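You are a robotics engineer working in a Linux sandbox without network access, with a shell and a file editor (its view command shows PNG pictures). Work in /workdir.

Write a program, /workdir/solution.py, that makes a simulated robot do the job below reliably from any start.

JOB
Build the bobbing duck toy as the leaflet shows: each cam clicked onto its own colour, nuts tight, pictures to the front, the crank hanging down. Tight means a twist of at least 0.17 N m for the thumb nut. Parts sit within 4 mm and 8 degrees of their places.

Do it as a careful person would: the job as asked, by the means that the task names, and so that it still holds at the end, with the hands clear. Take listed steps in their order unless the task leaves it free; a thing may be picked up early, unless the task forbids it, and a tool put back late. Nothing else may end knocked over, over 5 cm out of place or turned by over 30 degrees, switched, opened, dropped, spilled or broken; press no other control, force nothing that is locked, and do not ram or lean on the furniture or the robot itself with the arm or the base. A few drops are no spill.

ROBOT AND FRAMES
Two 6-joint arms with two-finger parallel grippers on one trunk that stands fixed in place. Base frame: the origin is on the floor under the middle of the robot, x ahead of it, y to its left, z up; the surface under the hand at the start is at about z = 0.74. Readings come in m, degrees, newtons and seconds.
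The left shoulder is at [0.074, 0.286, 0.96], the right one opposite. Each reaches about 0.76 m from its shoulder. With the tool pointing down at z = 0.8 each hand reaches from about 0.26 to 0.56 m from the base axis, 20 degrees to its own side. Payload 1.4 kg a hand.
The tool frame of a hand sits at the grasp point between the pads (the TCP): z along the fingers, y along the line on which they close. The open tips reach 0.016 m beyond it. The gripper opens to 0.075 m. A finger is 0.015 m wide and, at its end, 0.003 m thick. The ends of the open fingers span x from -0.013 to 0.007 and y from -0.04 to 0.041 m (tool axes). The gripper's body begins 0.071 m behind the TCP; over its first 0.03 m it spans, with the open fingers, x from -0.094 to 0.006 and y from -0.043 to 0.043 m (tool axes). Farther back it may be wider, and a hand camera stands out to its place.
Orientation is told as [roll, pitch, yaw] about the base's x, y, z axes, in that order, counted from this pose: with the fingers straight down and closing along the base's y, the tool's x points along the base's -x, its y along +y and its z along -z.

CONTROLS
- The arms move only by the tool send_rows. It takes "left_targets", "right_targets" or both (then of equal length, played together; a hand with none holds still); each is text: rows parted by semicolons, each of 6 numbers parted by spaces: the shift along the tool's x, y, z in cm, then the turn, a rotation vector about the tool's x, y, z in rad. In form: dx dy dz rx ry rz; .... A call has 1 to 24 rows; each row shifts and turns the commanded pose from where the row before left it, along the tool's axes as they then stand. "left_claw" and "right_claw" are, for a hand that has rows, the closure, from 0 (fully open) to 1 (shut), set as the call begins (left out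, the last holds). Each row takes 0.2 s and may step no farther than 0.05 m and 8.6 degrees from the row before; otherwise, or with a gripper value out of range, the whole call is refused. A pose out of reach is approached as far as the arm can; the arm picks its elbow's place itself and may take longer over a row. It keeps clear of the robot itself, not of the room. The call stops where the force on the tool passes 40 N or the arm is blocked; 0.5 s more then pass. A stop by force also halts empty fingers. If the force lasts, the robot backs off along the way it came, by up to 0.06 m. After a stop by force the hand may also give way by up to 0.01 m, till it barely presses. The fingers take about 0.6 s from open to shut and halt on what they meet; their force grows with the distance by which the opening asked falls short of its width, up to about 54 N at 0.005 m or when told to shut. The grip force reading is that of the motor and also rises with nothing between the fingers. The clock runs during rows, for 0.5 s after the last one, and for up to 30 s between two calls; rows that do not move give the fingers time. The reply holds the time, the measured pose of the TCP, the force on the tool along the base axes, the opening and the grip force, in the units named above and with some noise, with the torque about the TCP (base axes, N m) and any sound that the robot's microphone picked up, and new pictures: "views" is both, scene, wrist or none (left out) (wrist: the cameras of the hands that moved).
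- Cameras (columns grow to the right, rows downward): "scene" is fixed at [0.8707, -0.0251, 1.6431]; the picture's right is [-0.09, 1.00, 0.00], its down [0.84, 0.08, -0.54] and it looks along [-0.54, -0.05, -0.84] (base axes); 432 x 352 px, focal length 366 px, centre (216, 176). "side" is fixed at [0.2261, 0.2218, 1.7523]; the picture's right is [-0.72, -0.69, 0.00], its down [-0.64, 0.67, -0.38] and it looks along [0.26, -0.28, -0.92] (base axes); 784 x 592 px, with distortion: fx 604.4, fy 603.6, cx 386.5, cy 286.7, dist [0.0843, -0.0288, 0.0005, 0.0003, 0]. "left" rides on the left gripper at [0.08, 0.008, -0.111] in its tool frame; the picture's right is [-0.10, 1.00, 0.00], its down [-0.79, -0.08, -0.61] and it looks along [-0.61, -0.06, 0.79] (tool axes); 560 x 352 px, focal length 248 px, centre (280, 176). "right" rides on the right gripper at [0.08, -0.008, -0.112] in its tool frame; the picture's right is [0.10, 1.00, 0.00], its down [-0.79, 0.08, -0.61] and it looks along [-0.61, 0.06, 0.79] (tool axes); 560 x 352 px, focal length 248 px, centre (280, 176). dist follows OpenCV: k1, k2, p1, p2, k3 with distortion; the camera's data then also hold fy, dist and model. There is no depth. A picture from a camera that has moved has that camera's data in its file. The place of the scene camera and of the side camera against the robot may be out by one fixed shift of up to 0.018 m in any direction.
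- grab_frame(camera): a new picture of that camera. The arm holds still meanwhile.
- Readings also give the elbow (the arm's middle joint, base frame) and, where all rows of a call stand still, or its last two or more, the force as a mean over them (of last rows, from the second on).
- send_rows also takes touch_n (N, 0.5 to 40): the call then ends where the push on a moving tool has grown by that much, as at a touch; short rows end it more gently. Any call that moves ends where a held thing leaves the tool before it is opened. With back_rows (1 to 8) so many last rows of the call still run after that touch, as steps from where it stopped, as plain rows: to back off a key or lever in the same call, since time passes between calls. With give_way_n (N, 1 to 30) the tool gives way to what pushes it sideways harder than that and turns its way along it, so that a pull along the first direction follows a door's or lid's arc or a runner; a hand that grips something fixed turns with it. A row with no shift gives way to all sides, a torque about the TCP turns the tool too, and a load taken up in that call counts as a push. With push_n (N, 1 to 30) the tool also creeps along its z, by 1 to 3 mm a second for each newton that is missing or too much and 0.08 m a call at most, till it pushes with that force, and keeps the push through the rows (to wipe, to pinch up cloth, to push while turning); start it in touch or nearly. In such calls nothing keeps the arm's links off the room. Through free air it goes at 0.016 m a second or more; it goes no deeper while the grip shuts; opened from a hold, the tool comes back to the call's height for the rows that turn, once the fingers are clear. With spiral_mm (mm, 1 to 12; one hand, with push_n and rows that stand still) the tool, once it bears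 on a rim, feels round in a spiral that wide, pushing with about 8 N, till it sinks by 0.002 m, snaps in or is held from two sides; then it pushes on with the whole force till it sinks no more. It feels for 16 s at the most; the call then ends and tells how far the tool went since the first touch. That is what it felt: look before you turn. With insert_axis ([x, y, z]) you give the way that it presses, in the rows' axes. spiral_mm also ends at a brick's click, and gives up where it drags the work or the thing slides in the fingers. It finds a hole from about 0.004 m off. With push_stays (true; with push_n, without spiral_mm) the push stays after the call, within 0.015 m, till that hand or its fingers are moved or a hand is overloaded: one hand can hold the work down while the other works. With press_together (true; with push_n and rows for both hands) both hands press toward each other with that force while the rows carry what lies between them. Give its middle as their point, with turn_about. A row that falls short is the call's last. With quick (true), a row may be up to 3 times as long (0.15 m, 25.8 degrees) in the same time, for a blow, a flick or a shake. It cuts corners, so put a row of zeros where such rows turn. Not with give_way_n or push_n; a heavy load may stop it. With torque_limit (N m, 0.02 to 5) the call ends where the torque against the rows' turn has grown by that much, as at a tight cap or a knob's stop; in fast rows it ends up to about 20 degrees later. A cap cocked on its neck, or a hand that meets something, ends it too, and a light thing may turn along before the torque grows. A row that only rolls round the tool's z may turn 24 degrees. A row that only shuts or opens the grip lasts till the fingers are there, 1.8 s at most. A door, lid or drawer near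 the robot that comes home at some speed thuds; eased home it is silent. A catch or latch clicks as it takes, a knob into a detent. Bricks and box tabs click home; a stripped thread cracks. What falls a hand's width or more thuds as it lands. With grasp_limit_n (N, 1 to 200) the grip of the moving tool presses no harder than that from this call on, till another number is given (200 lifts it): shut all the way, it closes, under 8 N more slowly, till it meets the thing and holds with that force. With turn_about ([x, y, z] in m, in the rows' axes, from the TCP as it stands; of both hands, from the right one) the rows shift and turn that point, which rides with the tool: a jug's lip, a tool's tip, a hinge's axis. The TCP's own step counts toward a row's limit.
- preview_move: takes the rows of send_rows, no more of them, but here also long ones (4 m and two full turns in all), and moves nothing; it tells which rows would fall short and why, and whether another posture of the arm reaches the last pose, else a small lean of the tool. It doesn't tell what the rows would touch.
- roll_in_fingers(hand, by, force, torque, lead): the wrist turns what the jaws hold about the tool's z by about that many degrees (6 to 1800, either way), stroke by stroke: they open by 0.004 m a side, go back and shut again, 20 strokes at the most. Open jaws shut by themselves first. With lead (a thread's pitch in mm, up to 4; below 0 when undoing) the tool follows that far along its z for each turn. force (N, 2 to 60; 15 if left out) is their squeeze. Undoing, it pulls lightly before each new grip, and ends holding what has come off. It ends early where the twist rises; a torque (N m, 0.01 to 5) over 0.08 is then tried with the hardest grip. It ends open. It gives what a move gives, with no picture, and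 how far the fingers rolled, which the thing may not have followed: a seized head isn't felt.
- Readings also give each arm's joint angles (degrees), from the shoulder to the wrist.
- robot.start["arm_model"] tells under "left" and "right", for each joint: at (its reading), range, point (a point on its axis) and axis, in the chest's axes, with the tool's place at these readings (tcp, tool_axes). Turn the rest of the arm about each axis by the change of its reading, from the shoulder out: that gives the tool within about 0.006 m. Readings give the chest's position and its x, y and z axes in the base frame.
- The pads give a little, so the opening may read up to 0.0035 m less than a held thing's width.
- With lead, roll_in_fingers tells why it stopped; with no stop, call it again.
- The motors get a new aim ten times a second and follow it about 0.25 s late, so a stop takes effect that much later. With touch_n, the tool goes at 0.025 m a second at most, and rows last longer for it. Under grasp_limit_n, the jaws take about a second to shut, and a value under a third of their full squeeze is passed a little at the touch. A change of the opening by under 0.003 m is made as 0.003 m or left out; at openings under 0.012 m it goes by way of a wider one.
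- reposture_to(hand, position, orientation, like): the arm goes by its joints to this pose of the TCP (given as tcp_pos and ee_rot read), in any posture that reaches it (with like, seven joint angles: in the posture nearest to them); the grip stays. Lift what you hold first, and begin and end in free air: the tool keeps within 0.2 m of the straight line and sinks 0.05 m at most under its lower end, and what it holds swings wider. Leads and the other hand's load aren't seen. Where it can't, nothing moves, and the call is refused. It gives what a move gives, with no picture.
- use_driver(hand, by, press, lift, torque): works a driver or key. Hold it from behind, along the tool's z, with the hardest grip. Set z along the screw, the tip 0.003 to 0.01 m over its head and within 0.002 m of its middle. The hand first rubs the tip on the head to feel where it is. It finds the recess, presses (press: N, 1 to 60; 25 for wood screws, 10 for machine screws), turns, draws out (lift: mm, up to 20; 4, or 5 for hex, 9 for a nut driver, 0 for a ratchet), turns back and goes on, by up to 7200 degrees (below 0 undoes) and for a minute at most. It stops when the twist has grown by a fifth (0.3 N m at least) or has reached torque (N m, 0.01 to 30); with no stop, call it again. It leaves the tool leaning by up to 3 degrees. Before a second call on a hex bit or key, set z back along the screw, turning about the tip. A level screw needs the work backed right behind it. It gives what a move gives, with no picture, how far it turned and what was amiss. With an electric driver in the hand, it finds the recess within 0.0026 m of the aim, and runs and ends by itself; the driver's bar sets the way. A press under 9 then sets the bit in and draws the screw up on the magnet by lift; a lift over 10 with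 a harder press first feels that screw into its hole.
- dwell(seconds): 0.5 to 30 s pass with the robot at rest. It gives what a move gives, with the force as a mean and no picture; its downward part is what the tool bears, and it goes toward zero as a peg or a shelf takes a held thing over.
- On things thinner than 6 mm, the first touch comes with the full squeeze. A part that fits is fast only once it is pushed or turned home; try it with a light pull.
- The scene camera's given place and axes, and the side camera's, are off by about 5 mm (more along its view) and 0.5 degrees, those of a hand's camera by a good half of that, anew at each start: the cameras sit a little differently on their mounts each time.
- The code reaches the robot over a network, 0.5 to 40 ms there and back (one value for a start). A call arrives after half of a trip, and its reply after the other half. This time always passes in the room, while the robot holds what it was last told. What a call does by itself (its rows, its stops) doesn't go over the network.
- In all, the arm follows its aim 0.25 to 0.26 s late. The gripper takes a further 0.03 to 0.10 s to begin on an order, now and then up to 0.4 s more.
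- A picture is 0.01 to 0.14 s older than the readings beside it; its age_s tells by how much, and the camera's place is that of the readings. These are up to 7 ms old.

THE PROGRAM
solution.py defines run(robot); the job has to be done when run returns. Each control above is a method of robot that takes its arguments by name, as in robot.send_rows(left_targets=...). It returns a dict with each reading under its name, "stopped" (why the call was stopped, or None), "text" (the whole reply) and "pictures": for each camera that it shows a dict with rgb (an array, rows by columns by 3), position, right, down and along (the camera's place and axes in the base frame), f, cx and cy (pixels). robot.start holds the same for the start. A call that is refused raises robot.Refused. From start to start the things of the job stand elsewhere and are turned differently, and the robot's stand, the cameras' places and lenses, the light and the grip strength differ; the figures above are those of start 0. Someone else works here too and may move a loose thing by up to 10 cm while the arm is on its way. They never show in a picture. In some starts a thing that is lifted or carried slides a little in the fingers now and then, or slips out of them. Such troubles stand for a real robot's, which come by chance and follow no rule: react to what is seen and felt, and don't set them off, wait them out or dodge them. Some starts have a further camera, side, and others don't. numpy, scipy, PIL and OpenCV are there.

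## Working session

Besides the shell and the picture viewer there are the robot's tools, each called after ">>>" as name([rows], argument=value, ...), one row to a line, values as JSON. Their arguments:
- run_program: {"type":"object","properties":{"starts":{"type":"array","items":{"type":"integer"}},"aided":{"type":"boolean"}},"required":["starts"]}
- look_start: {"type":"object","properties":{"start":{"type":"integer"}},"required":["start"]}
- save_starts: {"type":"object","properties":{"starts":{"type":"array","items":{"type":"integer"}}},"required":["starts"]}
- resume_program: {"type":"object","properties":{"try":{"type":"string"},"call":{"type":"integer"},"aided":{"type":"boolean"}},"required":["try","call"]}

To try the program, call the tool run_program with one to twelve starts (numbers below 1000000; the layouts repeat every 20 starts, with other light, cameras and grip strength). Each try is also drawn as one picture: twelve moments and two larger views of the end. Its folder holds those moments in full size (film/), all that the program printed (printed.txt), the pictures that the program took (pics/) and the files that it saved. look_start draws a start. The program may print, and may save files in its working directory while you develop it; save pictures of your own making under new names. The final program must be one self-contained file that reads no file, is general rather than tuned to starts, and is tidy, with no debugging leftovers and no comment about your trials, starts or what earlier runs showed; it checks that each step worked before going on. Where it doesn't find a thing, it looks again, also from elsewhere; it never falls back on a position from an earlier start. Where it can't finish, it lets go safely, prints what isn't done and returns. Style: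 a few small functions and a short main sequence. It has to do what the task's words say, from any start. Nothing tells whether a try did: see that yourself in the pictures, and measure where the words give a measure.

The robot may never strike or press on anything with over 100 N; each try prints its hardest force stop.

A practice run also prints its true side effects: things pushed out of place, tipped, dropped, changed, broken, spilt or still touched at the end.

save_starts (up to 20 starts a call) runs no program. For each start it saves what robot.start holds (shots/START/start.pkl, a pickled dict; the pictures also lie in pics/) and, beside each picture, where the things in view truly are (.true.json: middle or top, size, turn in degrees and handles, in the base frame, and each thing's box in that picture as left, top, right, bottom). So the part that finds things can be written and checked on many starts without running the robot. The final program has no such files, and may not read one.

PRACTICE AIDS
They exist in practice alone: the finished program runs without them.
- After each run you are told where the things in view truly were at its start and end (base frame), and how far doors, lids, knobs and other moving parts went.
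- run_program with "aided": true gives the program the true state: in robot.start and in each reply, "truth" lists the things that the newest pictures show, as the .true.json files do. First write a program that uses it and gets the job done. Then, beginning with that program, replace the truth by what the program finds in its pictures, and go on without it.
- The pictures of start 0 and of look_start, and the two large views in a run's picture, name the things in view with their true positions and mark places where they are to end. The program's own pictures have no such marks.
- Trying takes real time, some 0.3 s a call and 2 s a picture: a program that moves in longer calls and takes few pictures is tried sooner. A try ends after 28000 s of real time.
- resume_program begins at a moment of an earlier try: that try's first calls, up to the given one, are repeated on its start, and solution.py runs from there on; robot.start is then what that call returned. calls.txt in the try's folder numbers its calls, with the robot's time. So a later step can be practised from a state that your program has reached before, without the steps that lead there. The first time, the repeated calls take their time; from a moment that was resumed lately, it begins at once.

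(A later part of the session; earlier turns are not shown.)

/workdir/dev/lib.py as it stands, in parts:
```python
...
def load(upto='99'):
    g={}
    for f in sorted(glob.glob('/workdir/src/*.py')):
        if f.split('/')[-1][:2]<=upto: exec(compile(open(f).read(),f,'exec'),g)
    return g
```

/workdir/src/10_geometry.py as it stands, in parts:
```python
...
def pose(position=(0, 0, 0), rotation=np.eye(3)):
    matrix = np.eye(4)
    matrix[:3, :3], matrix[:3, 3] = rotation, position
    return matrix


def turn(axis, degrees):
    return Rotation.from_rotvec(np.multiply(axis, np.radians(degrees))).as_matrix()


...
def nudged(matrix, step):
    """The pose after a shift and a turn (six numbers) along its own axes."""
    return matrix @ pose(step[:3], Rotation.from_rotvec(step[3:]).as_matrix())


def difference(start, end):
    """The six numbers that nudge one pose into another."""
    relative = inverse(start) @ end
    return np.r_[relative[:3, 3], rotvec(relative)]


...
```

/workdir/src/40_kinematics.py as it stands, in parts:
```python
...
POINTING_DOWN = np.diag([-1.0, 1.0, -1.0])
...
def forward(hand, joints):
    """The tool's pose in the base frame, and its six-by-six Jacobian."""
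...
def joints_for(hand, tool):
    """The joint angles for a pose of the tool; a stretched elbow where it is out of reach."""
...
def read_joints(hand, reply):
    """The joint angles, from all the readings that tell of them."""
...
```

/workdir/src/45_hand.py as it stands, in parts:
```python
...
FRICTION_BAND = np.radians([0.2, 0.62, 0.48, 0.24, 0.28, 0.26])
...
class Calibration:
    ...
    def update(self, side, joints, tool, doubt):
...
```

```bash
cd /workdir && cat src/40_kinematics.py src/45_hand.py src/50_planning.py
```

```text
# ---------------------------------------------------------------- kinematics

POINTING_DOWN = np.diag([-1.0, 1.0, -1.0])
UPPER_ARM, FOREARM, FOREARM_BEND = 264.0, np.hypot(245, 60), np.arctan2(60, 245)
WRIST_LINK, WRIST_IN_TOOL = 74.1, np.array([-44.0, 0.0, -166.2])
LOWER_LIMITS = np.radians([-140, -85, 25, -85, -85, -115])
UPPER_LIMITS = np.radians([140, 115, 172, 85, 85, 115])
SIDE = {"left": 1, "right": -1}


def arm_root(hand):
    return np.array([60.0, 300.0 * SIDE[hand], 960.0])


def forward(hand, joints):
    """The tool's pose in the base frame, and its six-by-six Jacobian."""
    links = ((0, 0, 0), (20, 0, 0), (0, 0, UPPER_ARM), (245, 0, 60), (0, 0, -WRIST_LINK), (0, 0, 0))
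    angles = joints - np.radians([0, 0, 90, 90, 0, 0])
    frame, points, axes = pose(arm_root(hand)), [], []
    for link, axis, angle in zip(links, (Z, Y, Y, Y, X, Z), angles):
        frame = frame @ pose(link, turn(axis, np.degrees(angle)))
        points.append(frame[:3, 3])
        axes.append(frame[:3, :3] @ axis)
    tool = frame @ pose(rotation=POINTING_DOWN) @ pose(-WRIST_IN_TOOL)
    return tool, np.r_[np.cross(axes, tool[:3, 3] - points).T, np.transpose(axes)]


def joints_for(hand, tool):
    """The joint angles for a pose of the tool; a stretched elbow where it is out of reach."""
    wrist = apply(tool, WRIST_IN_TOOL) - arm_root(hand)
    swing = np.arctan2(wrist[1], wrist[0])
    local = turn(Z, -np.degrees(swing)) @ tool[:3, :3]
    pitch, lean = np.arctan2(-local[0, 2], -local[2, 2]), np.arcsin(local[1, 2].clip(-1, 1))
    rest = (turn(Y, np.degrees(pitch)) @ turn(X, np.degrees(lean))).T @ local @ POINTING_DOWN
    out = np.hypot(*wrist[:2]) - 20 + WRIST_LINK * np.sin(pitch)
    up = wrist[2] + WRIST_LINK * np.cos(pitch)
    bend = np.arccos(np.clip((out ** 2 + up ** 2 - UPPER_ARM ** 2 - FOREARM ** 2) / (2 * UPPER_ARM * FOREARM), -1, 1))
    shoulder = np.arctan2(out, up) - np.arctan2(FOREARM * np.sin(bend), UPPER_ARM + FOREARM * np.cos(bend))
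    elbow = bend + FOREARM_BEND
    return np.array([swing, shoulder, elbow, pitch + np.pi - shoulder - elbow, lean, np.arctan2(rest[1, 0], rest[0, 0])])


def joint_leeway(joints):
    """How many degrees the joint nearest to its limit has left."""
    return np.degrees(min((joints - LOWER_LIMITS).min(), (UPPER_LIMITS - joints).min()))


def read_joints(hand, reply):
    """The joint angles, from all the readings that tell of them."""
    side = SIDE[hand]
    told = np.radians(np.delete(reply[f"{hand}_joint angles"], 2) - np.array([0, 0, 0, 0, 90, 0]))
    joints = told * [-side, 1, 1, 1, side, side]
    tool, jacobian = forward(hand, joints)
    rotation = Rotation.from_euler("xyz", reply[f"{hand}_ee_rot"], degrees=True).as_matrix() @ POINTING_DOWN
    miss = np.r_[np.multiply(reply[f"{hand}_tcp_pos"], 1000) - tool[:3, 3], rotvec(rotation @ tool[:3, :3].T)]
    weights = np.r_[np.full(3, 1 / 0.1), np.full(3, 1 / 0.001)]
    rows = np.r_[jacobian * weights[:, None], np.eye(6) / 0.001]
    return joints + np.linalg.lstsq(rows, np.r_[miss * weights, np.zeros(6)], rcond=None)[0]


def rows_text(poses):
    """The rows that lead the commanded pose from the first of the poses through the others."""
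    steps = [difference(a, b) * [0.1, 0.1, 0.1, 1, 1, 1] for a, b in zip(poses, poses[1:])]
    return "; ".join(" ".join(f"{value:.7f}" for value in step) for step in steps)


def joint_steps(start, end, degrees=3.0):
    count = int(np.degrees(np.linalg.norm((end - start) * (1, 1, 1, 0.8, 0.6, 0.5))) / degrees) + 1
    return list(np.linspace(start, end, count + 1)[1:])


def thinned(hand, path, corners):
    """The path without its start, in rows of a fair length that keep its corners."""
    rows = [path[0]]
    for i, joints in enumerate(path[1:], 1):
        step = difference(forward(hand, rows[-1])[0], forward(hand, joints)[0])
        size = max(np.linalg.norm(step[:3]) / 36, np.degrees(np.linalg.norm(step[3:])) / 6.5)
        if size > 0.55 or i in corners or i == len(path) - 1:
            rows += list(np.linspace(rows[-1], joints, int(size) + 2)[1:])
        if i in corners:
            rows.append(joints)
    return rows[1:]
# --------------------------------------------------------------------- hands

FRICTION_BAND = np.radians([0.2, 0.62, 0.48, 0.24, 0.28, 0.26])
SAG = np.radians([0, 0.3, 0, -0.15, 0, 0])
STILL = np.radians(0.03)


class Calibration:
    """A Kalman filter for the errors of both arms' joint readings and for where the kit lies."""

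    def __init__(self):
        self.offsets = {side: np.zeros(6) for side in SIDE}
        self.kit = pose((400, 0, MAT_HEIGHT))
        self.spread = np.diag(np.square(np.r_[np.full(12, np.radians(1.6)), 25, 25, 2, np.radians(3)]))
        self.columns = {"left": np.arange(6), "right": np.arange(6, 12)}

    def tool(self, side, joints):
        return inverse(self.kit) @ forward(side, joints + self.offsets[side])[0]

    def joints(self, side, tool):
        return joints_for(side, self.kit @ tool) - self.offsets[side]

    def slopes(self, side, joints):
        """How the tool's pose, in its own axes, changes with each of the unknowns."""
        place, jacobian = forward(side, joints + self.offsets[side])
        tool = inverse(self.kit) @ place
        slopes = np.zeros((6, 16))
        slopes[:, self.columns[side]] = np.kron(np.eye(2), place[:3, :3].T) @ jacobian
        by_kit = np.r_[np.c_[np.eye(3), np.cross(Z, tool[:3, 3])], np.c_[np.zeros((3, 3)), Z]]
        slopes[:, 12:] = -np.kron(np.eye(2), tool[:3, :3].T) @ by_kit
        return slopes

    def tool_spread(self, side, joints):
        slopes = self.slopes(side, joints)
        return slopes @ self.spread @ slopes.T

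    def moved(self, side, change):
        columns = self.columns[side]
        self.spread[columns, columns] += np.radians(0.2) ** 2 * min(np.linalg.norm(change), 1) + np.radians(0.015) ** 2

    def update(self, side, joints, tool, doubt):
        spread = self.tool_spread(side, joints)
        gain = self.spread @ self.slopes(side, joints).T @ inverse(spread)
        step = gain @ difference(self.tool(side, joints), tool)
        self.spread = self.spread - gain @ (spread - doubt) @ gain.T
        self.kit = nudged(self.kit, np.r_[step[12:15], 0, 0, step[15]])
        for name, columns in self.columns.items():
            self.offsets[name] = self.offsets[name] + step[columns]
        self.offsets[side] = joints_for(side, self.kit @ tool) - joints


def between(start, end, count):
    """Poses at even steps along the straight way from one pose to another."""
    step = difference(start, end)
    return [nudged(start, step * part) for part in np.arange(1, count + 1) / count]


class Hand:
    """One arm: it moves its tool through the kit frame, allowing for the friction of its joints."""

    def __init__(self, robot, side, calibration):
        self.robot, self.side, self.calibration = robot, side, calibration
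        self.lag = np.array([-FRICTION_BAND, FRICTION_BAND]) - SAG
        self.held, self.grasp = None, None
        self.joints = read_joints(side, robot.start)
        self.read(robot.start)
        picture = robot.start["pictures"][side]
        axes = Rotation.from_matrix(np.c_[picture["right"], picture["down"], picture["along"]]).as_matrix()
        self.mount = inverse(forward(side, self.joints)[0]) @ pose(np.multiply(picture["position"], 1000), axes)
        self.mount_spread = covariance(2.5, 0.2)
        self.take_up_command()

    def read(self, reply):
        joints = read_joints(self.side, reply)
        self.calibration.moved(self.side, joints - self.joints)
        self.joints, self.width = joints, 1000 * reply[f"{self.side}_gripper_width"]
        self.reply = reply
        if self.held:
            self.held.pose = self.tool() @ inverse(self.grasp)

    def tool(self):
        return self.calibration.tool(self.side, self.joints)

    def joints_at(self, tool):
        return self.calibration.joints(self.side, tool)

    def leeway(self, tool):
        return joint_leeway(self.joints_at(tool))

    def take_up_command(self):
        """Sets the commanded pose to the one that holds the arm where it is."""
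        self.aim = self.joints + self.lag.mean(0)
        command = forward(self.side, self.aim)[0]
        angles = Rotation.from_matrix(command[:3, :3] @ POINTING_DOWN).as_euler("xyz", degrees=True)
        self.read(self.robot.reposture_to(hand=self.side, position=list(command[:3, 3] / 1000), orientation=list(angles)))

    def send(self, aims, **options):
        """Plays joint aims as rows; false if the robot stopped on the way."""
        poses = [forward(self.side, aim)[0] for aim in [self.aim, *aims]]
        for first in range(0, len(aims), 24):
            rows = {f"{self.side}_targets": rows_text(poses[first:first + 25])}
            self.read(self.robot.send_rows(**rows, **options))
            if self.reply["stopped"]:
                self.take_up_command()
                return False
        self.aim = aims[-1]
        return True

    def lag_for(self, change, share=1.0):
        return self.lag.mean(0) + share * (self.lag[1] - self.lag[0]) / 2 * np.sign(change) * (np.abs(change) > STILL)

    def follow(self, path, free=True):
        """Moves through joint angles; in free air, what the arm then trails by is learnt."""
        changes = np.diff([self.joints, *path], axis=0)
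        aims = [self.joints + self.lag_for(changes[0], 0.6)] if len(path) > 1 else []
        arrived = self.send(aims + [joints + self.lag_for(change) for joints, change in zip(path, changes)])
        if arrived and free:
            for way, moving in enumerate((changes[-1] < -STILL, changes[-1] > STILL)):
                surprise = (self.aim - self.joints - self.lag[way]).clip(-0.5 * FRICTION_BAND, 0.5 * FRICTION_BAND)
                self.lag[way] += 0.6 * surprise * moving
        return arrived

    def line(self, target, step=15.0, free=True):
        shift, angle = np.linalg.norm(difference(self.tool(), target).reshape(2, 3), axis=1)
        count = int(max(shift / step, np.degrees(angle) / min(step, 6))) + 1
        return self.follow([self.joints_at(tool) for tool in between(self.tool(), target, count)], free)

    def miss(self, target, tip):
        """How far the tool is from a target: at a point that it carries, and in degrees."""
        tool = self.tool()
        return apply(target, tip) - apply(tool, tip), np.degrees(rotvec(target[:3, :3] @ tool[:3, :3].T))

    def settle(self, target, tip=PAD, within=0.4, tries=8):
        for _ in range(tries):
            shift, angles = self.miss(target, tip)
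            if np.linalg.norm(shift * (1, 1, 0.5)) < within and np.linalg.norm(angles) < within:
                return True
            self.follow([self.joints_at(target)])
        return False

    def set_opening(self, opening, **options):
        self.send([self.aim] * 3, **{f"{self.side}_claw": float(np.clip(1 - opening / FULL_OPENING, 0, 1))}, **options)

    def bodies(self):
        tool = self.tool()
        fingers = [Body(f"finger {self.side} {sign}", shape, tool @ pose(sign * self.width / 2 * Y)) for sign, shape in FINGERS.items()]
        return [Body(f"palm {self.side}", PALM, tool), *fingers]
# ------------------------------------------------------------------ planning

MAP_CORNER, MAP_SIZE = np.array([-400, -600]), (800, 1200)
MARGINS = (0, 1, 2, 3, 5, 8, 12, 18)


@functools.lru_cache(maxsize=None)
def gripper_cloud(opening):
    fingers = [FINGERS[side].cloud(4) + side * opening / 2 * Y for side in FINGERS]
    return np.concatenate(fingers + [PALM.cloud(7), WRIST.cloud(9)])


def upward_faces(bodies):
    """The faces that look up, from the lowest to the highest: height, outline on the map and paint."""
    faces = []
    for body in bodies:
        corners = apply(body.pose, body.shape.corners)
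        for i in np.flatnonzero(body.shape.normals @ body.pose[2, :3] > 0.05):
            loop = corners[body.shape.loops[i][0]]
            outline = np.round((loop[:, :2] - MAP_CORNER)[:, ::-1] * 16).astype(np.int32)
            faces.append((loop[:, 2].max(), outline, body.shape.paints[i]))
    return sorted(faces, key=lambda face: face[0])


class Relief:
    """The height of whatever stands on the table, to keep a hand that comes from above clear of it."""

    def __init__(self, bodies):
        heights = np.zeros(MAP_SIZE, np.float32)
        for height, outline, _ in upward_faces(bodies):
            cv2.fillPoly(heights, [outline], float(height), shift=4)
        self.layers = {margin: cv2.dilate(heights, cv2.getStructuringElement(cv2.MORPH_ELLIPSE, (2 * margin + 1,) * 2))
                       + margin for margin in MARGINS}

    def shortfall(self, points, margin):
        """How much higher the points would have to be to keep that margin."""
        i, j = np.round(points[:, :2] - MAP_CORNER).astype(int).clip(0, np.subtract(MAP_SIZE, 1)).T
        return (self.layers[margin][i, j] - points[:, 2]).max()

    def clearance(self, points):
        kept = list(itertools.takewhile(lambda margin: self.shortfall(points, margin) <= 0, MARGINS))
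        return kept[-1] if kept else -1


def grasps(part):
    """All the ways to hold a part: the tool's pose in the part's frame, and the width."""
    for (point, closing, width), sign, angle in itertools.product(part.grips, (1, -1), range(-180, 180, 10)):
        across = sign * np.array(closing, float)
        along = turn(across, angle) @ (across * across[2] - Z)
        along /= np.linalg.norm(along)
        yield pose(point, np.c_[np.cross(across, along), across, along]) @ pose(-PAD), width
```

```bash
cd /workdir && cat src/60_bench.py dev/hooks.py build.py dev/lib.py exp/e1.py exp/e2.py dev/feas.py dev/view.py dev/u.py
```

```text
# --------------------------------------------------------------------- bench

ON_THE_MAT = covariance((1.5, 1.5, 0.1), (0.05, 0.05, 0.6))
PLAY = covariance((0.6, 0.6, 0.4), (1.2, 1.2, 1.2))
IN_FINGERS = covariance((1.5, 0.4, 1.5), (1.2, 2.5, 1.2))


class Trouble(Exception):
    """A step did not work out."""


def greenness(rgb):
    rgb = np.asarray(rgb, np.float32)
    return np.clip(np.log((rgb[..., 1] + 10) / (rgb[..., 0] + 10)) / 0.2, -1, 1)


def upper_hull(heights):
    """The lowest curve that bends only downwards and lies over all the heights."""
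    index = np.arange(len(heights))
    hull = np.array(heights, float)
    for i, j in itertools.combinations(index, 2):
        hull[i:j + 1] = np.maximum(hull[i:j + 1], np.interp(index[i:j + 1], (i, j), (heights[i], heights[j])))
    return hull


class Bench:
    """The two hands and what is known of the things before them."""

    def __init__(self, robot):
        self.calibration = Calibration()
        self.hands = [Hand(robot, side, self.calibration) for side in SIDE]
        self.mat = Body("mat", Shape().box(np.mean(MAT_X), 0, np.ptp(MAT_X), np.ptp(MAT_Y), -3, 0, "mat"), np.eye(4))
        self.racks = Body("racks", racks_shape(), np.eye(4))
        self.leaflet = Body("leaflet", Shape().box(300, 0, 180, 500, 0, 80, "card").box(315, 0, 150, 500, 80, 320, "card"), np.eye(4))
        self.base = Body("base", base_shape(), np.eye(4))
        self.parts = kit_parts()

    def bodies(self):
        return [self.mat, self.racks, self.base] + [part for part in self.parts if part.pose is not None]

    def relief(self, *without):
        return Relief([body for body in self.bodies() + [self.leaflet] if body not in without])

    def mounted(self):
        return [part for part in self.parts if part.mounted]

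    # Looking

    def photo(self, hand):
        hand.send([hand.aim], views="wrist")
        return Photo(hand.reply["pictures"][hand.side], hand.tool() @ hand.mount)

    def fit_mount(self, hand, photo):
        """Finds from the fingers in a photo how the camera sits on the hand."""
        gripper = hand.bodies()
        before = photo.pose
        guess = Guess(photo, hand.mount_spread)
        fit = Fit(photo, self.bodies() + gripper, gripper[1:]).run([guess])
        if fit.share(*gripper[1:]) > 0.6:
            hand.mount, hand.mount_spread = hand.mount @ inverse(before) @ photo.pose, guess.doubt * 4
        photo.pose = hand.tool() @ hand.mount

    def fit(self, hand, photo, subjects=(), spread=None):
        """Fits the camera, the base and the subjects, each a body and its spread, to a photo."""
        gripper = hand.bodies()
        carried = [hand.held] if hand.held else []
        if spread is None:
            spread = self.calibration.tool_spread(hand.side, hand.joints)
        tool = Guess(gripper[0], spread, [photo, *gripper[1:], *carried])
        guesses = [tool, Guess(self.base, ON_THE_MAT, self.mounted())] + [Guess(*subject) for subject in subjects]
        watched = [self.mat, self.racks, self.base] + [subject[0] for subject in subjects]
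        before = {body: body.pose for body in self.bodies()}
        fit = Fit(photo, self.bodies() + gripper, watched).run(guesses)
        fit.guesses = {guess.body: guess for guess in guesses}
        fit.sound = fit.share(self.racks, self.base, *watched[3:]) > 0.45
        if not fit.sound:
            for body, place in before.items():
                body.pose = place
            return fit
        self.calibration.update(hand.side, hand.joints, gripper[0].pose, tool.doubt)
        if hand.held:
            hand.grasp = inverse(hand.held.pose) @ gripper[0].pose
        return fit

    def look(self, hand, *subjects):
        return self.fit(hand, self.photo(hand), subjects)

    def match_mat(self, hand, photo):
        """Moves a photo's pose over the table to where the green of the mat matches best."""
        cell = 4
        spots = np.moveaxis(np.mgrid[-400:400:cell, -600:600:cell, 0:1], 0, -1)[:, :, 0]
        pixels = photo.project(spots)
        seen = (apply(inverse(photo.pose), spots)[..., 2] > NEAR) & (np.abs(pixels - photo.centre) < photo.centre).all(-1)
        ground = greenness(photo.colours(pixels)) * seen * (Drawing(photo, hand.bodies()).face_at(pixels) == 0)
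        plan = np.full(MAP_SIZE, -1, np.float32)
        for _, outline, paint in upward_faces(self.bodies()):
            cv2.fillPoly(plan, [outline], float(greenness(PAINTS[paint])), shift=4)
        plan = plan[::cell, ::cell]
        plan[np.abs(spots[..., 0] + 10) > 200] = plan[np.abs(spots[..., 1]) > 430] = 0
        padded = np.pad(ground.astype(np.float32), 60)
        matches = []
        for yaw in range(-30, 31, 2):
            turned = cv2.warpAffine(plan, cv2.getRotationMatrix2D((150, 100), yaw, 1), plan.shape[::-1])
            _, score, _, (j, i) = cv2.minMaxLoc(cv2.matchTemplate(padded, turned, cv2.TM_CCORR))
            matches.append((score, (i - 60) * cell, (j - 60) * cell, yaw))
        _, x, y, yaw = max(matches)
        return pose((x, y, 0), turn(Z, yaw))

    def find_kit(self, hand):
        """Finds the kit in this hand's camera, from one place after another."""
        for x, y in ((320, 150), (300, 60), (340, 250), (280, 200)):
            place = pose((x, y * SIDE[hand.side], 950), turn(Y, -8) @ POINTING_DOWN)
            hand.follow(joint_steps(hand.joints, joints_for(hand.side, place)))
            photo = self.photo(hand)
            self.fit_mount(hand, photo)
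            tool = inverse(self.match_mat(hand, photo)) @ hand.tool()
            self.calibration.update(hand.side, hand.joints, tool, self.calibration.tool_spread(hand.side, hand.joints) * 0.9)
            photo.pose = hand.tool() @ hand.mount
            ground = hand.tool() @ pose((0, 0, hand.tool()[2, 3]))
            lever = np.eye(6)
            lever[:3, 3:] = np.cross((inverse(hand.tool()) @ ground)[:3, 3], np.eye(3)).T
            if self.fit(hand, photo, spread=lever @ covariance((5, 5, 8), (2.5, 2.5, 1.5)) @ lever.T).sound:
                return
        raise Trouble("the kit was not found")

    # Moving

    def raised(self, hand, joints, height):
        """Joint angles that hold the tool higher, leaning it as far as the wrist needs."""
        target = shifted(self.calibration.tool(hand.side, joints), height * Z)
        joints = hand.joints_at(target).clip(LOWER_LIMITS, UPPER_LIMITS)
        for _ in range(4):
            place, jacobian = forward(hand.side, joints + self.calibration.offsets[hand.side])
            miss = (self.calibration.kit @ target)[:3, 3] - place[:3, 3]
            step = np.linalg.solve(jacobian[:3, :3].T @ jacobian[:3, :3] + 900 * np.eye(3), jacobian[:3, :3].T @ miss)
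            joints = (joints + np.r_[step, 0, 0, 0]).clip(LOWER_LIMITS, UPPER_LIMITS)
        return joints

    def way(self, hand, end):
        """Joint angles that lead up, over everything in between, and down to the end."""
        relief = self.relief(hand.held)
        cloud = gripper_cloud(round(hand.width))
        if hand.held:
            cloud = np.r_[cloud, apply(inverse(hand.grasp), hand.held.shape.cloud(4))]
        route = [hand.joints] + joint_steps(hand.joints, end, 2.5)
        lifts = np.zeros(len(route))
        for _ in range(3):
            path = [self.raised(hand, joints, lift) for joints, lift in zip(route, lifts)]
            short = [relief.shortfall(apply(self.calibration.tool(hand.side, joints), cloud), 12) for joints in path]
            if max(short) < 1:
                break
            lifts = upper_hull(np.maximum(lifts + short, lifts))
        path = [self.raised(hand, joints, lift) for joints, lift in zip(route, lifts)]
        rise, sink = ([self.raised(hand, route[k], lift) for lift in np.arange(0, lifts[k], 20)] for k in (0, -1))
        return thinned(hand.side, rise + path + sink[::-1], (len(rise), len(rise) + len(path) - 1))

    def travel(self, hand, target):
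        self.travel_joints(hand, hand.joints_at(target))

    def travel_joints(self, hand, joints):
        for other in self.hands:
            if other is not hand:
                self.park(other)
        if not hand.follow(self.way(hand, joints.clip(LOWER_LIMITS, UPPER_LIMITS))):
            raise Trouble(f"the {hand.side} arm was stopped: {hand.reply['stopped']}")

    def park(self, hand):
        rest = joints_for(hand.side, pose((300, 420 * SIDE[hand.side], 990), turn(Y, -10) @ POINTING_DOWN))
        if np.abs(hand.joints - rest).max() > 0.1:
            hand.follow(self.way(hand, rest))
# ---- development harness (not part of the final program)
import sys, os, time, pickle, traceback
np.set_printoptions(precision=2, suppress=True, linewidth=200)
_LOG = None; _N = [0]; _T0 = time.time(); _BENCH = [None]; _CALLS = [0]; _NOW = [0.0]
def log(*a):
    print('[%d %.0f]' % (_CALLS[0], _NOW[0]), *a, file=_LOG, flush=True)
def p6(m): return '(%.1f %.1f %.1f | %.1f %.1f %.1f)' % (*m[:3, 3], *np.degrees(rotvec(m)))
def d6(a, b):
    r = b[:3, :3] @ a[:3, :3].T
    return '(%.1f %.1f %.1f | %.1f %.1f %.1f)' % (*(b[:3, 3] - a[:3, 3]), *np.degrees(rotvec(r)))
def overlay(fit, s=2):
    im = cv2.resize(fit.photo.rgb[..., ::-1].astype(np.uint8), None, fx=s, fy=s, interpolation=cv2.INTER_CUBIC)
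    for e in fit.edges(fit.watched, 3):
        if len(e.points):
            for p, k in zip(e.pixels, e.found()):
                cv2.circle(im, tuple(int(v) for v in np.round(((p + .5) * s - .5) * 8)), 8, (255, 0, 255) if k else (0, 0, 255), -1, cv2.LINE_AA, 3)
    return im
_fit = Bench.fit
def _logged_fit(self, hand, photo, subjects=(), spread=None):
    before = hand.tool(); poses = {b: b.pose for b in self.bodies()}; grasp = hand.grasp; t = time.process_time()
    start = dict(rgb=photo.rgb.astype(np.uint8), camera=photo.pose, side=hand.side, width=hand.width, mount=hand.mount, joints=hand.joints, poses={b.name: b.pose for b in self.bodies()}, held=hand.held and hand.held.name,
                 subjects=[(s[0].name, s[1]) for s in subjects], spread=self.calibration.tool_spread(hand.side, hand.joints) if spread is None else spread, mounted=[p.name for p in self.mounted()])
    fit = _fit(self, hand, photo, subjects, spread)
    _N[0] += 1; n = _N[0]
    start.update(after={b.name: b.pose for b in self.bodies()}, camera_after=photo.pose, sound=fit.sound)
    os.makedirs('look', exist_ok=True); pickle.dump(start, open('look/%03d.pkl' % n, 'wb'))
    if fit.sound: cv2.imwrite('look/%03d.jpg' % n, overlay(fit), [1, 88])
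    else: cv2.imwrite('look/%03d.jpg' % n, cv2.resize(start['rgb'][..., ::-1], None, fx=2, fy=2), [1, 88])
    text = ' ; '.join('%s %.2f/%d %s' % (b.name, fit.share(b), len(fit.found[b]), '' if b in (self.mat, self.racks) else ('grasp' + p6(hand.grasp and None or inverse(grasp) @ hand.grasp) if False else d6(poses[b], b.pose))) for b in fit.watched)
    log('LOOK', n, hand.side[0], 'ok' if fit.sound else 'BAD', 'tool', d6(before, hand.tool()), text, '%.1fs' % (time.process_time() - t))
    return fit
Bench.fit = _logged_fit
class _Robot:
    def __init__(self, robot): self._r = robot; self.start = robot.start
    def __getattr__(self, name):
        f = getattr(self._r, name)
        if not callable(f) or isinstance(f, type): return f
        def call(*a, **k):
            r = f(*a, **k); _CALLS[0] += 1; _NOW[0] = r.get('time', _NOW[0])
            if r.get('stopped'): log('STOPPED', name, r['stopped'])
            extra = [l for l in r.get('text', '').split('\n') if any(w in l.lower() for w in ('sound', 'heard', 'click', 'thud', 'crack'))]
            if extra: log('SOUND', extra)
            return r
        return call
def checkpoint(bench, tag):
    robots = [h.robot for h in bench.hands]; replies = [h.reply for h in bench.hands]
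    for h in bench.hands: h.robot = None; h.reply = {k: v for k, v in h.reply.items() if k != 'pictures'}
    state = dict(cal=bench.calibration.__dict__, hands=[{k: (v.name if isinstance(v, Body) else v) for k, v in h.__dict__.items() if k != 'calibration'} for h in bench.hands],
                 bodies={b.name: {k: v for k, v in b.__dict__.items() if k in ('pose', 'mounted', 'goal')} for b in [bench.base] + bench.parts}, calls=_CALLS[0], n=_N[0])
    os.makedirs('ck', exist_ok=True); pickle.dump(state, open('ck/%d.pkl' % _CALLS[0], 'wb'))
    for h, r, y in zip(bench.hands, robots, replies): h.robot = r; h.reply = y
    log('CHECKPOINT', tag, 'call', _CALLS[0])
def restore(robot, path):
    state = pickle.load(open(path, 'rb')); init = Hand.__init__
    Hand.__init__ = lambda self, robot, side, calibration: setattr(self, 'calibration', calibration)
    bench = Bench(robot); Hand.__init__ = init
    bench.calibration.__dict__.update(state['cal']); named = {b.name: b for b in [bench.base] + bench.parts}
    for name, d in state['bodies'].items():
        d = dict(d); d.pop('goal', None); named[name].__dict__.update(d)
    for h, d in zip(bench.hands, state['hands']):
        h.__dict__.update(d); h.robot = robot; h.held = named.get(h.held)
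    _CALLS[0] = state['calls']; _N[0] = state['n']
    return bench
def part(bench, name): return next(p for p in bench.parts if p.name == name)
_main = globals().get('run')
def run(robot):
    global _LOG
    _LOG = open('log.txt', 'w')
    try: (globals().get('experiment') or _main)(_Robot(robot))
    except Exception:
        log(traceback.format_exc()); print(traceback.format_exc()[-600:])
    log('END real %.0f cpu %.0f' % (time.time() - _T0, time.process_time()))
"""build.py [dev [experiment.py]] -> solution.py"""
import glob,sys
text='\n\n'.join(open(f).read().strip('\n')+'\n' for f in sorted(glob.glob('/workdir/src/*.py')))
if len(sys.argv)>1:
    text+='\n\n'+open('/workdir/dev/hooks.py').read()
    if len(sys.argv)>2: text+='\n\n'+open(sys.argv[2]).read()
compile(text,'solution.py','exec')
open('/workdir/solution.py','w').write(text)
print(len(text.split('\n')),'lines')
import glob,sys,pickle,time
sys.path.insert(0,'/workdir/dev')
def load(upto='99'):
    g={}
    for f in sorted(glob.glob('/workdir/src/*.py')):
        if f.split('/')[-1][:2]<=upto: exec(compile(open(f).read(),f,'exec'),g)
    return g
def experiment(robot):
    b=Bench(robot); L,R=b.hands
    for h in b.hands:
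        b.find_kit(h); log(h.side,'kit',p6(b.calibration.kit),'off',np.degrees(b.calibration.offsets[h.side]),'mount',h.mount[:3,3])
        b.park(h)
    checkpoint(b,'found')
    rng=np.random.default_rng(0)
    for h,pts in((L,[(-60,200,150),(0,60,170),(60,250,150)]),(R,[(-60,-250,100),(0,-20,170)])):
        for p in pts:
            T=pose(p,turn(Y,-25)@POINTING_DOWN); b.travel(h,T); log('arrived',*h.miss(T,PAD)); f=b.look(h); b.fit_mount(h,b.photo(h)); log('mount',h.mount[:3,3])
            for k in range(4):
                T=shifted(T,rng.normal(size=3)*2); e=[]
                for i in range(5):
                    h.follow([h.joints_at(T)]); e.append(np.degrees(h.joints_at(T)-h.joints)); log('  ',h.miss(T,PAD)[0],e[-1],'lag',np.degrees(h.aim-h.joints))
                if k%2: b.look(h)
            T=shifted(T,-10*Z); h.line(T,2.5); log('down',h.miss(T,PAD)[0]); b.look(h)
def experiment(robot):
    h='right'; q0=joints_for(h,pose((410,-150,960),turn(Y,-15)@POINTING_DOWN)); T=forward(h,q0)[0]
    r=robot.reposture_to(hand=h,position=list(T[:3,3]/1000),orientation=[0,-15,0])
    cmd=[T]; D={}
    def send(Ts,tag,**kw):
        r=robot.send_rows(right_targets=rows_text(cmd+Ts),**kw); cmd[0]=Ts[-1]
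        q=read_joints(h,r); P=forward(h,q)[0]
        D.setdefault(tag,[]).append(np.r_[P[:3,3]-Ts[-1][:3,3],np.degrees(rotvec(P[:3,:3]@Ts[-1][:3,:3].T)),np.degrees(q-joints_for(h,Ts[-1])),r['right_ft_force'],r['right_wrist_torque'],r['time']])
        pickle.dump(D,open('rec.pkl','wb')); return r
    for size in (0.001,0.05,0.5):
        for k in range(16):
            send([shifted(T,(0,0,size*(-1)**k))],('tiny',size))
            if size==0.05: send([cmd[0]]*6,('after',size))
    for name,n,kw,tail in (('down1',1,{},0),('down8',8,{},0),('down8still',8,{},3),('touch2',2,dict(touch_n=20),0),('down20',20,{},0)):
        for k in range(10):
            send([shifted(T,(0,0,12))],'up'); send(between(cmd[0],T,n)+[T]*tail,name,**kw)
    for k in range(6):
        r=robot.reposture_to(hand=h,position=list(shifted(T,(0,0,20))[:3,3]/1000),orientation=[0,-15,0])
        r=robot.reposture_to(hand=h,position=list(T[:3,3]/1000),orientation=[0,-15,0]); cmd[0]=T
        q=read_joints(h,r); P=forward(h,q)[0]
        D.setdefault('rep',[]).append(np.r_[P[:3,3]-T[:3,3],np.degrees(rotvec(P[:3,:3]@T[:3,:3].T)),np.degrees(q-q0),r['right_ft_force'],r['right_wrist_torque'],r['time']])
    for k in range(6):
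        robot.reposture_to(hand=h,position=list(shifted(T,(0,0,10))[:3,3]/1000),orientation=[0,-15,0]); cmd[0]=shifted(T,(0,0,10))
        send([T],'pre')
        r=send([T]*2,'push',push_n=3,insert_axis=list(T[:3,:3].T@-Z))
        if k==0: log(r['text'])
from lib import *
G=load('59'); globals().update(G)
np.set_printoptions(precision=1,suppress=True,linewidth=200)
def world():
    parts=kit_parts(); B={p.name:p for p in parts}
    for c,y in(('red',-335),('blue',-270),('green',-205)): B[c+' cam'].pose=pose((50,y,CAMS[c][2]-CAMS[c][1]))
    B['left nut'].pose=pose((-135,-225,0)); B['right nut'].pose=pose((-135,-305,0))
    for c,y in zip(SEATS,(-200,-270,-340)): B[c+" cam's duck"].pose=pose((-35,y,0))
    return parts,[Body('racks',racks_shape(),np.eye(4)),Body('base',base_shape(),np.eye(4))]
parts,fixed=world()
centres=[(359,-110),(359,-60),(359,90),(409,-60),(409,40),(459,-60),(459,-10)]
print(centres)
for p in parts:
    r0=Relief(fixed+parts); start=p.pose; p.pose=p.goal; r1=Relief(fixed+parts)
    C=[]
    for g,w in grasps(p):
        if (start@g)[2,2]>-.45: continue
        c0=r0.clearance(apply(start@g,gripper_cloud(min(75,w+14))))
        if c0<2: continue
        for s in p.symmetries[:4] if p.kind!='nut' else p.symmetries:
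            c1=r1.clearance(apply(p.goal@s@g,gripper_cloud(min(75,w+6))))
            if c1>=1: C.append((g,w,s,c0,c1))
    out=[]
    for c in centres:
        K=pose((*c,749)); best=(-99,)
        for h in SIDE:
            for g,w,s,c0,c1 in C:
                l=min(joint_leeway(joints_for(h,K@shifted(t,(0,0,z)))) for t,up in((start@g,25),(p.goal@s@g,p.depth+8)) for z in(0,up))
                tilt=np.degrees(np.arccos(-(start@g)[2,2]))
                sc=min(l,10)-tilt*.02
                if sc>best[0]: best=(sc,h[0],round(l),round(w),round(tilt),c0,c1)
        out.append('%s L%3d w%2d t%2d c%d/%d'%best[1:] if len(best)>1 else 'none')
    print('%-16s'%p.name,' | '.join(out))
import sys; sys.path.insert(0,'/workdir/dev')
from u import *
def zoom(rgb,x0,y0,x1,y1,s,ticks=10,gamma=1.0):
    im=np.ascontiguousarray(rgb[y0:y1,x0:x1,::-1]).astype(np.uint8)
    if gamma!=1: im=(255*(im/255.)**gamma).astype(np.uint8)
    im=cv2.resize(im,None,fx=s,fy=s,interpolation=cv2.INTER_CUBIC)
    if ticks:
        for x in range(-(-x0//ticks)*ticks,x1,ticks):
            u=int((x-x0+.5)*s); cv2.line(im,(u,0),(u,6),(255,0,255))
            if x%(2*ticks)==0: cv2.putText(im,str(x),(u-10,16),0,0.35,(255,0,255))
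        for y in range(-(-y0//ticks)*ticks,y1,ticks):
            v=int((y-y0+.5)*s); cv2.line(im,(0,v),(6,v),(255,0,255))
            if y%(2*ticks)==0: cv2.putText(im,str(y),(8,v+4),0,0.35,(255,0,255))
    return im
import pickle,cv2,numpy as np
np.set_printoptions(precision=4,suppress=True,linewidth=170)
def camR(c): 
    R=np.c_[c['right'],c['down'],c['along']]; u,_,v=np.linalg.svd(R); return u@v
def rect(c,z,x0,x1,y0,y1,res,R=None,p=None):
    R=camR(c) if R is None else R; p=c['position'] if p is None else p
    xs=np.arange(x1,x0,-res); ys=np.arange(y1,y0,-res)
    X,Y=np.meshgrid(xs,ys,indexing='ij'); P=(np.stack([X,Y,X*0+z],-1)-p)@R
    a,b=P[...,0]/P[...,2],P[...,1]/P[...,2]
    if 'dist' in c:
        r2=a*a+b*b; k=1+c['dist'][0]*r2+c['dist'][1]*r2*r2; a=a*k;b=b*k
    return cv2.remap(c['rgb'][...,::-1],(a*c['f']+c['cx']-.5).astype('f4'),(b*c['f']+c['cy']-.5).astype('f4'),cv2.INTER_CUBIC)
def grid(ims,c=3):
    ims=list(ims); h=max(i.shape[0] for i in ims); w=max(i.shape[1] for i in ims)
    ims=[cv2.copyMakeBorder(i,0,h-i.shape[0],0,w-i.shape[1],0) for i in ims]
    while len(ims)%c: ims.append(ims[0]*0)
    return np.vstack([np.hstack(ims[i:i+c]) for i in range(0,len(ims),c)])
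```

View /workdir/start0/pics/000_scene.png

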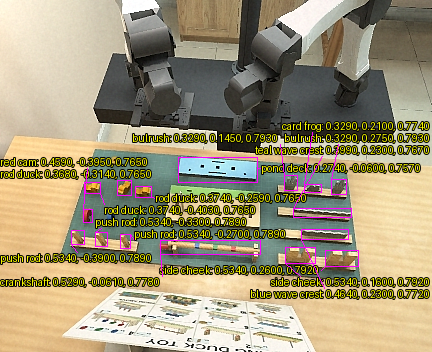

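View /workdir/start0/pics/000_side.png

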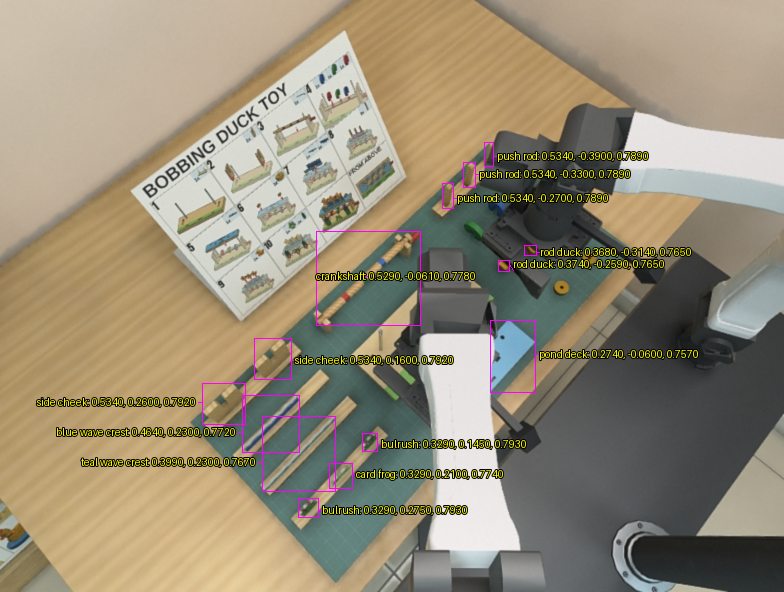

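```bash
cd /workdir && ls runs runs/009*/ runs/009*/look | head -70; head -c 1500 runs/009*/log.txt; cat runs/010*/log.txt | head -40; cat shots/0/pics/*scene.true.json | head -c 1500
```

```text
runs:
002_start0
003_start0
004_start0
005_start0
006_start0
007_start0
008_start1
009_start0
010_start0

runs/009_start0/:
calls.txt
ck
film
film.png
log.txt
look
pics
printed.txt
solution.py

runs/009_start0/look:
001.jpg
001.pkl
002.jpg
002.pkl
003.jpg
003.pkl
004.jpg
004.pkl
005.jpg
005.pkl
006.jpg
006.pkl
007.jpg
007.pkl
008.jpg
008.pkl
009.jpg
009.pkl
010.jpg
010.pkl
011.jpg
011.pkl
012.jpg
012.pkl
013.jpg
013.pkl
014.jpg
014.pkl
[4 5] LOOK 1 l ok tool (-2.1 -2.3 1.1 | -0.5 -1.1 1.6) mat 0.95/437  ; racks 0.98/411  ; base 0.98/373 (-0.2 0.1 0.0 | -0.0 -0.0 -0.0) 0.4s
[4 5] left kit (416.9 -54.0 749.4 | 0.0 0.0 0.9) off [ 0.44 -0.8   0.55 -0.96  0.09  0.07] mount [  82.77    8.68 -109.68]
[7 12] LOOK 2 r ok tool (14.0 -19.4 0.9 | 2.0 0.7 2.3) mat 0.87/873  ; racks 0.96/309  ; base 0.98/343 (-0.1 -0.1 0.0 | 0.0 -0.0 0.0) 0.3s
[7 12] right kit (411.0 -56.9 749.4 | 0.0 0.0 -0.0) off [-0.71 -0.02 -0.1  -0.16  2.13 -0.18] mount [  81.23   -6.88 -110.16]
[8 17] CHECKPOINT found call 8
[9 20] arrived [-0.3   1.04 -1.9 ] [0.08 0.04 0.11]
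[10 21] LOOK 3 l ok tool (-0.5 1.0 0.4 | 0.0 0.0 0.0) mat 0.96/310  ; racks 0.98/343  ; base 0.98/413 (0.1 0.1 0.0 | 0.0 -0.0 -0.0) 0.3s
[11 22] mount [  82.58    8.83 -109.81]
[12 23]    [ 0.74  0.64 -0.86] [ 0.1   0.2  -0.02 -0.13  0.06 -0.24] lag [ 0.08  0.52 -0.04 -0.29  0.43  0.02]
[13 24]    [ 0.47 -0.04  0.61] [ 0.03 -0.12  0.04 -0.13 -0.02 -0.14] lag [ 0.19  0.32  0.02 -0.36  0.38 -0.34]
[14 25]    [0.68 0.38 0.03] [ 0.02  0.02  0.   -0.09  0.21  0.12] lag [ 0.01 -0.78  0.45 -0.4   0.27 -0.16]
[15 25]    [-0.82  0.5  -0.34] [ 0.16 -0.01  0.03  0.16 -0.38 -0.3 ] lag [ 0.15 -0.22  0.01 -0.2   0.01 -0.12]
[16 26]    [ 0.95 -0.18  0.06] [ 0.05  0.03 -0.01 -0.22 -0.   -0.1 ] lag [ 0.22 -0.17 -0.02  0.17 -0.28 -0.31]
[17 27]    [1.01 0.33 0.54] [ 0.23  0.02 -0.14 -0.01 -0.24 -0.26] lag [ 0.03  0.39 -0.62  0.    0.07 -0.15]
[18 28]    [-0.91  0.37 -0.93] [ 0.08  0.02  0.14  0[180 227] time: 227.4
left_tcp_pos: [0.2702, 0.0428, 0.9704]
left_ee_rot: [0.1, -0.5, -0.1]
left_ft_force: [0.1, -0.1, -0.7]
left_mean force: [0.25, -0.06, -0.06]
left_wrist_torque: [-0.02, -0.01, 0.0]
left_gripper_width: 0.0751
left_finger_force: 0.0
left_joint angles: [45.5, 19.6, 0.0, 83.6, 76.5, 90.4, 45.4]
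left_elbow: [0.1361, 0.2231, 1.2092]
right_tcp_pos: [0.4096, -0.1484, 0.9594]
right_ee_rot: [0.4, -15.4, -0.2]
right_ft_force: [-0.4, -0.5, 1.0]
right_mean force: [1.29, 0.92, 1.2]
right_wrist_torque: [-0.04, 0.04, -0.01]
right_gripper_width: 0.0751
right_finger_force: 0.1
right_joint angles: [23.4, 19.6, 0.0, 85.5, 60.6, 95.8, 22.8]
right_elbow: [0.159, -0.257, 1.2091]
right joints allow a turn about the tool's z of: [90.0, -150.0]
chest position: [-0.0001, 0.0001, 0.9601]
chest axes: [[1.0, 0.0, 0.0], [0.0, 1.0, 0.0], [0.0, 0.0, 1.0]]
[195 240] END real 106 cpu 1
{"time_s": 0.0, "things": [{"name": "side cheek", "centre": [0.534, 0.26, 0.792], "size": [0.058, 0.009, 0.083], "yaw": -90.0, "tilt": 0, "foot_top_z": [0.751, 0.834], "box": [325, 250, 358, 266]}, {"name": "side cheek", "centre": [0.534, 0.16, 0.792], "size": [0.058, 0.009, 0.083], "yaw": -90.0, "tilt": 0, "foot_top_z": [0.751, 0.834], "box": [285, 247, 315, 263]}, {"name": "crankshaft", "centre": [0.529, -0.061, 0.778], "size": [0.251, 0.016, 0.038], "yaw": -90.0, "tilt": 0, "foot_top_z": [0.759, 0.797], "box": [160, 240, 260, 254]}, {"name": "pond deck", "centre": [0.274, -0.06, 0.757], "size": [0.224, 0.058, 0.016], "yaw": -90.0, "tilt": 0, "foot_top_z": [0.749, 0.765], "box": [178, 157, 257, 182]}, {"name": "push rod", "centre": [0.534, -0.27, 0.789], "size": [0.01, 0.01, 0.078], "yaw": -90.0, "tilt": 0, "foot_top_z": [0.75, 0.828], "box": [120, 234, 130, 248]}, {"name": "rod duck", "centre": [0.374, -0.259, 0.765], "size": [0.042, 0.017, 0.033], "yaw": -90.0, "tilt": 0, "foot_top_z": [0.749, 0.782], "box": [135, 186, 151, 197]}, {"name": "push rod", "centre": [0.534, -0.33, 0.789], "size": [0.01, 0.01, 0.078], "yaw": -90.0, "tilt": 0, "foot_top_z": [0.75, 0.828], "box": [95, 232, 107, 246]}, {"name": "rod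 duck", "centre": [0.368, -0.314, 0.765], "size": [0.042, 0.017, 0.033], "yaw": 160.0, "tilt": 0, "foot_top_z": [0.749, 0.782], "box": [117, 180, 131, 195]}, {"name": "push rod", "centre": [0.534, -0.39, 0.789], "size": [0.01, 0.01, 0.078], "yaw": -90.0, "tilt": 0, "foo
```

View /workdir/runs/009_start0/look/003.jpg

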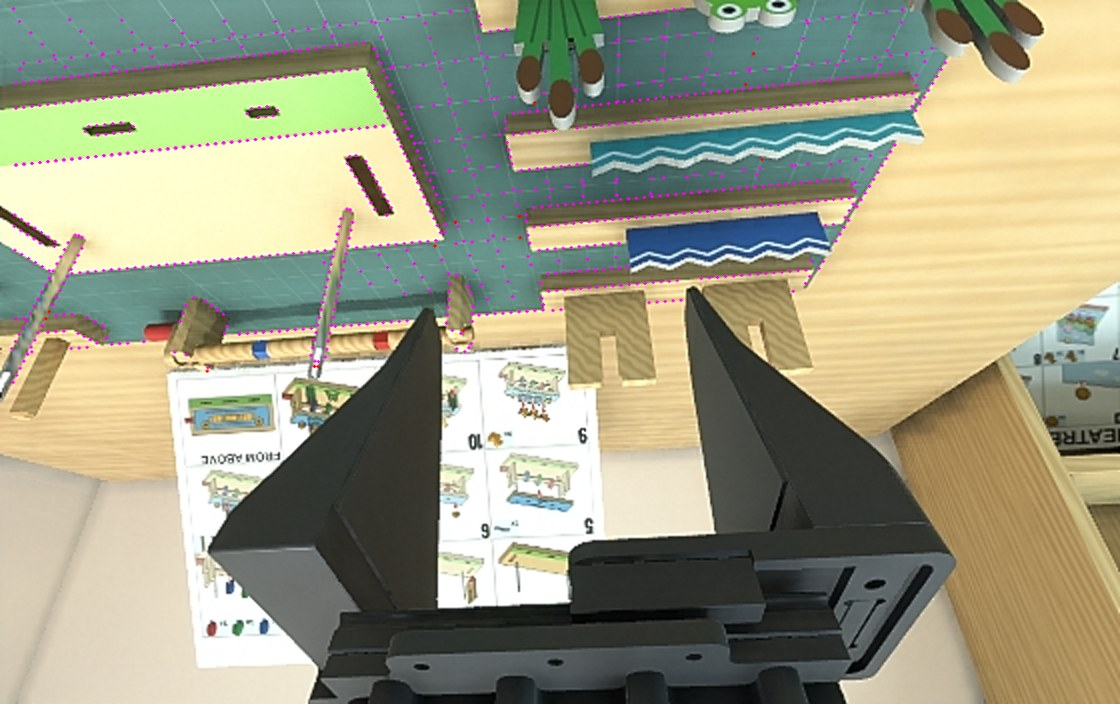

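```bash
cd /workdir && sed -n 128,134p runs/010*/calls.txt | cut -c1-330; cat > tmp/t.py <<'E'
import sys; sys.path.insert(0,'dev')
from lib import *
globals().update(load('49'))
np.set_printoptions(precision=2,suppress=True,linewidth=200)
D=pickle.load(open('runs/010_start0/rec.pkl','rb'))
R=turn(Y,-15)@POINTING_DOWN
for name,n in (('down1',1),('down8',8),('down8still',8),('touch2',2),('down20',20)):
    a=np.array(D[name]); s=R.T@(0,0,-12/n); up=R.T@(0,0,12)
    print(name,'measured drift/cycle',np.polyfit(np.arange(len(a)),a[:,:3],1)[0],'rounding .1',R@(n*np.round(s,1)+np.round(up,1)),'first',a[0,:3],'last',a[-1,:3])
E
python3 tmp/t.py
```

```text
128 146.8 s send_rows
129 147.8 s send_rows
130 148.6 s send_rows
131 149.6 s send_rows
132 150.3 s send_rows
133 151.4 s send_rows
134 152.1 s send_rows
down1 measured drift/cycle [ 0.03  0.08 -0.03] rounding .1 [0. 0. 0.] first [0.3  1.58 3.92] last [0.5  1.98 3.28]
down8 measured drift/cycle [-0.15 -0.03  0.16] rounding .1 [-0.2   0.    0.36] first [-0.6  1.2  2.5] last [-1.51  1.02  4.29]
down8still measured drift/cycle [-0.22 -0.03  0.25] rounding .1 [-0.2   0.    0.36] first [-1.08  0.72  5.1 ] last [-4.1   0.4   5.92]
touch2 measured drift/cycle [-0.01  0.04  0.11] rounding .1 [-0.1   0.   -0.03] first [-4.5   0.08  5.51] last [-4.42  0.51  7.27]
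down20 measured drift/cycle [-0.78  0.02 -0.65] rounding .1 [-0.77  0.   -0.62] first [-5.81 -0.09  5.27] last [-13.07  -0.19  -1.2 ]
```

```bash
cd /workdir && cat > exp/e3.py <<'E'
def experiment(robot):
    h='right'; T=pose((410,-150,960),turn(Y,-15)@POINTING_DOWN); q0=joints_for(h,T)
    cmd=[T]; D={}
    def reset():
        robot.reposture_to(hand=h,position=list(T[:3,3]/1000),orientation=[0,-15,0]); cmd[0]=T
    def raw(steps,tag,**kw):
        r=robot.send_rows(right_targets='; '.join(' '.join('%.6f'%v for v in s*[.1,.1,.1,1,1,1]) for s in steps),**kw)
        q=read_joints(h,r)
        D.setdefault(tag,[]).append(np.r_[np.degrees(joints_for(h,cmd[0])-q0),np.degrees(q-q0),r['time']]); pickle.dump(D,open('rec.pkl','wb'))
    def send(qs,tag,**kw):
        steps=[]
        for q in qs:
            s=difference(cmd[0],forward(h,q)[0]); s=np.r_[np.round(s[:3],1),np.round(s[3:],3)]; cmd[0]=nudged(cmd[0],s); steps.append(s)
        raw(steps,tag,**kw)
    for a in (0.0014,0.00024):
        reset()
        for k in range(5):
            s=np.array([0,0,0,0,0,a])
            for i in range(24): cmd[0]=nudged(cmd[0],s)
            raw([s]*24,('rot',a))
    reset()
    for v in list(np.arange(1,11)*.15)+list(1.5-np.arange(1,17)*.15):
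        send([q0+np.radians(v)],'stair')
    for k in range(3): send([joints_for(h,cmd[0])]*10,'wait')
    rng=np.random.default_rng(0)
    for name,hold,n in (('deg1',1,22),('deg2',2,11)):
        for k in range(8):
            q=q0+np.radians(rng.normal(size=6)*.7)
            send([q+FRICTION_BAND*a*(-1)**i for i,a in enumerate(np.linspace(2.2,.5,n)) for _ in range(hold)]+[q],name)
    for k in range(8):
        q=q0+np.radians(rng.normal(size=6)*.7)
        send([q-FRICTION_BAND*2.5]*2+[q+FRICTION_BAND*a for a in (-.5,.3,.7,1)],'oneway')
E
python3 build.py dev exp/e3.py
```

```text
1189 lines
```

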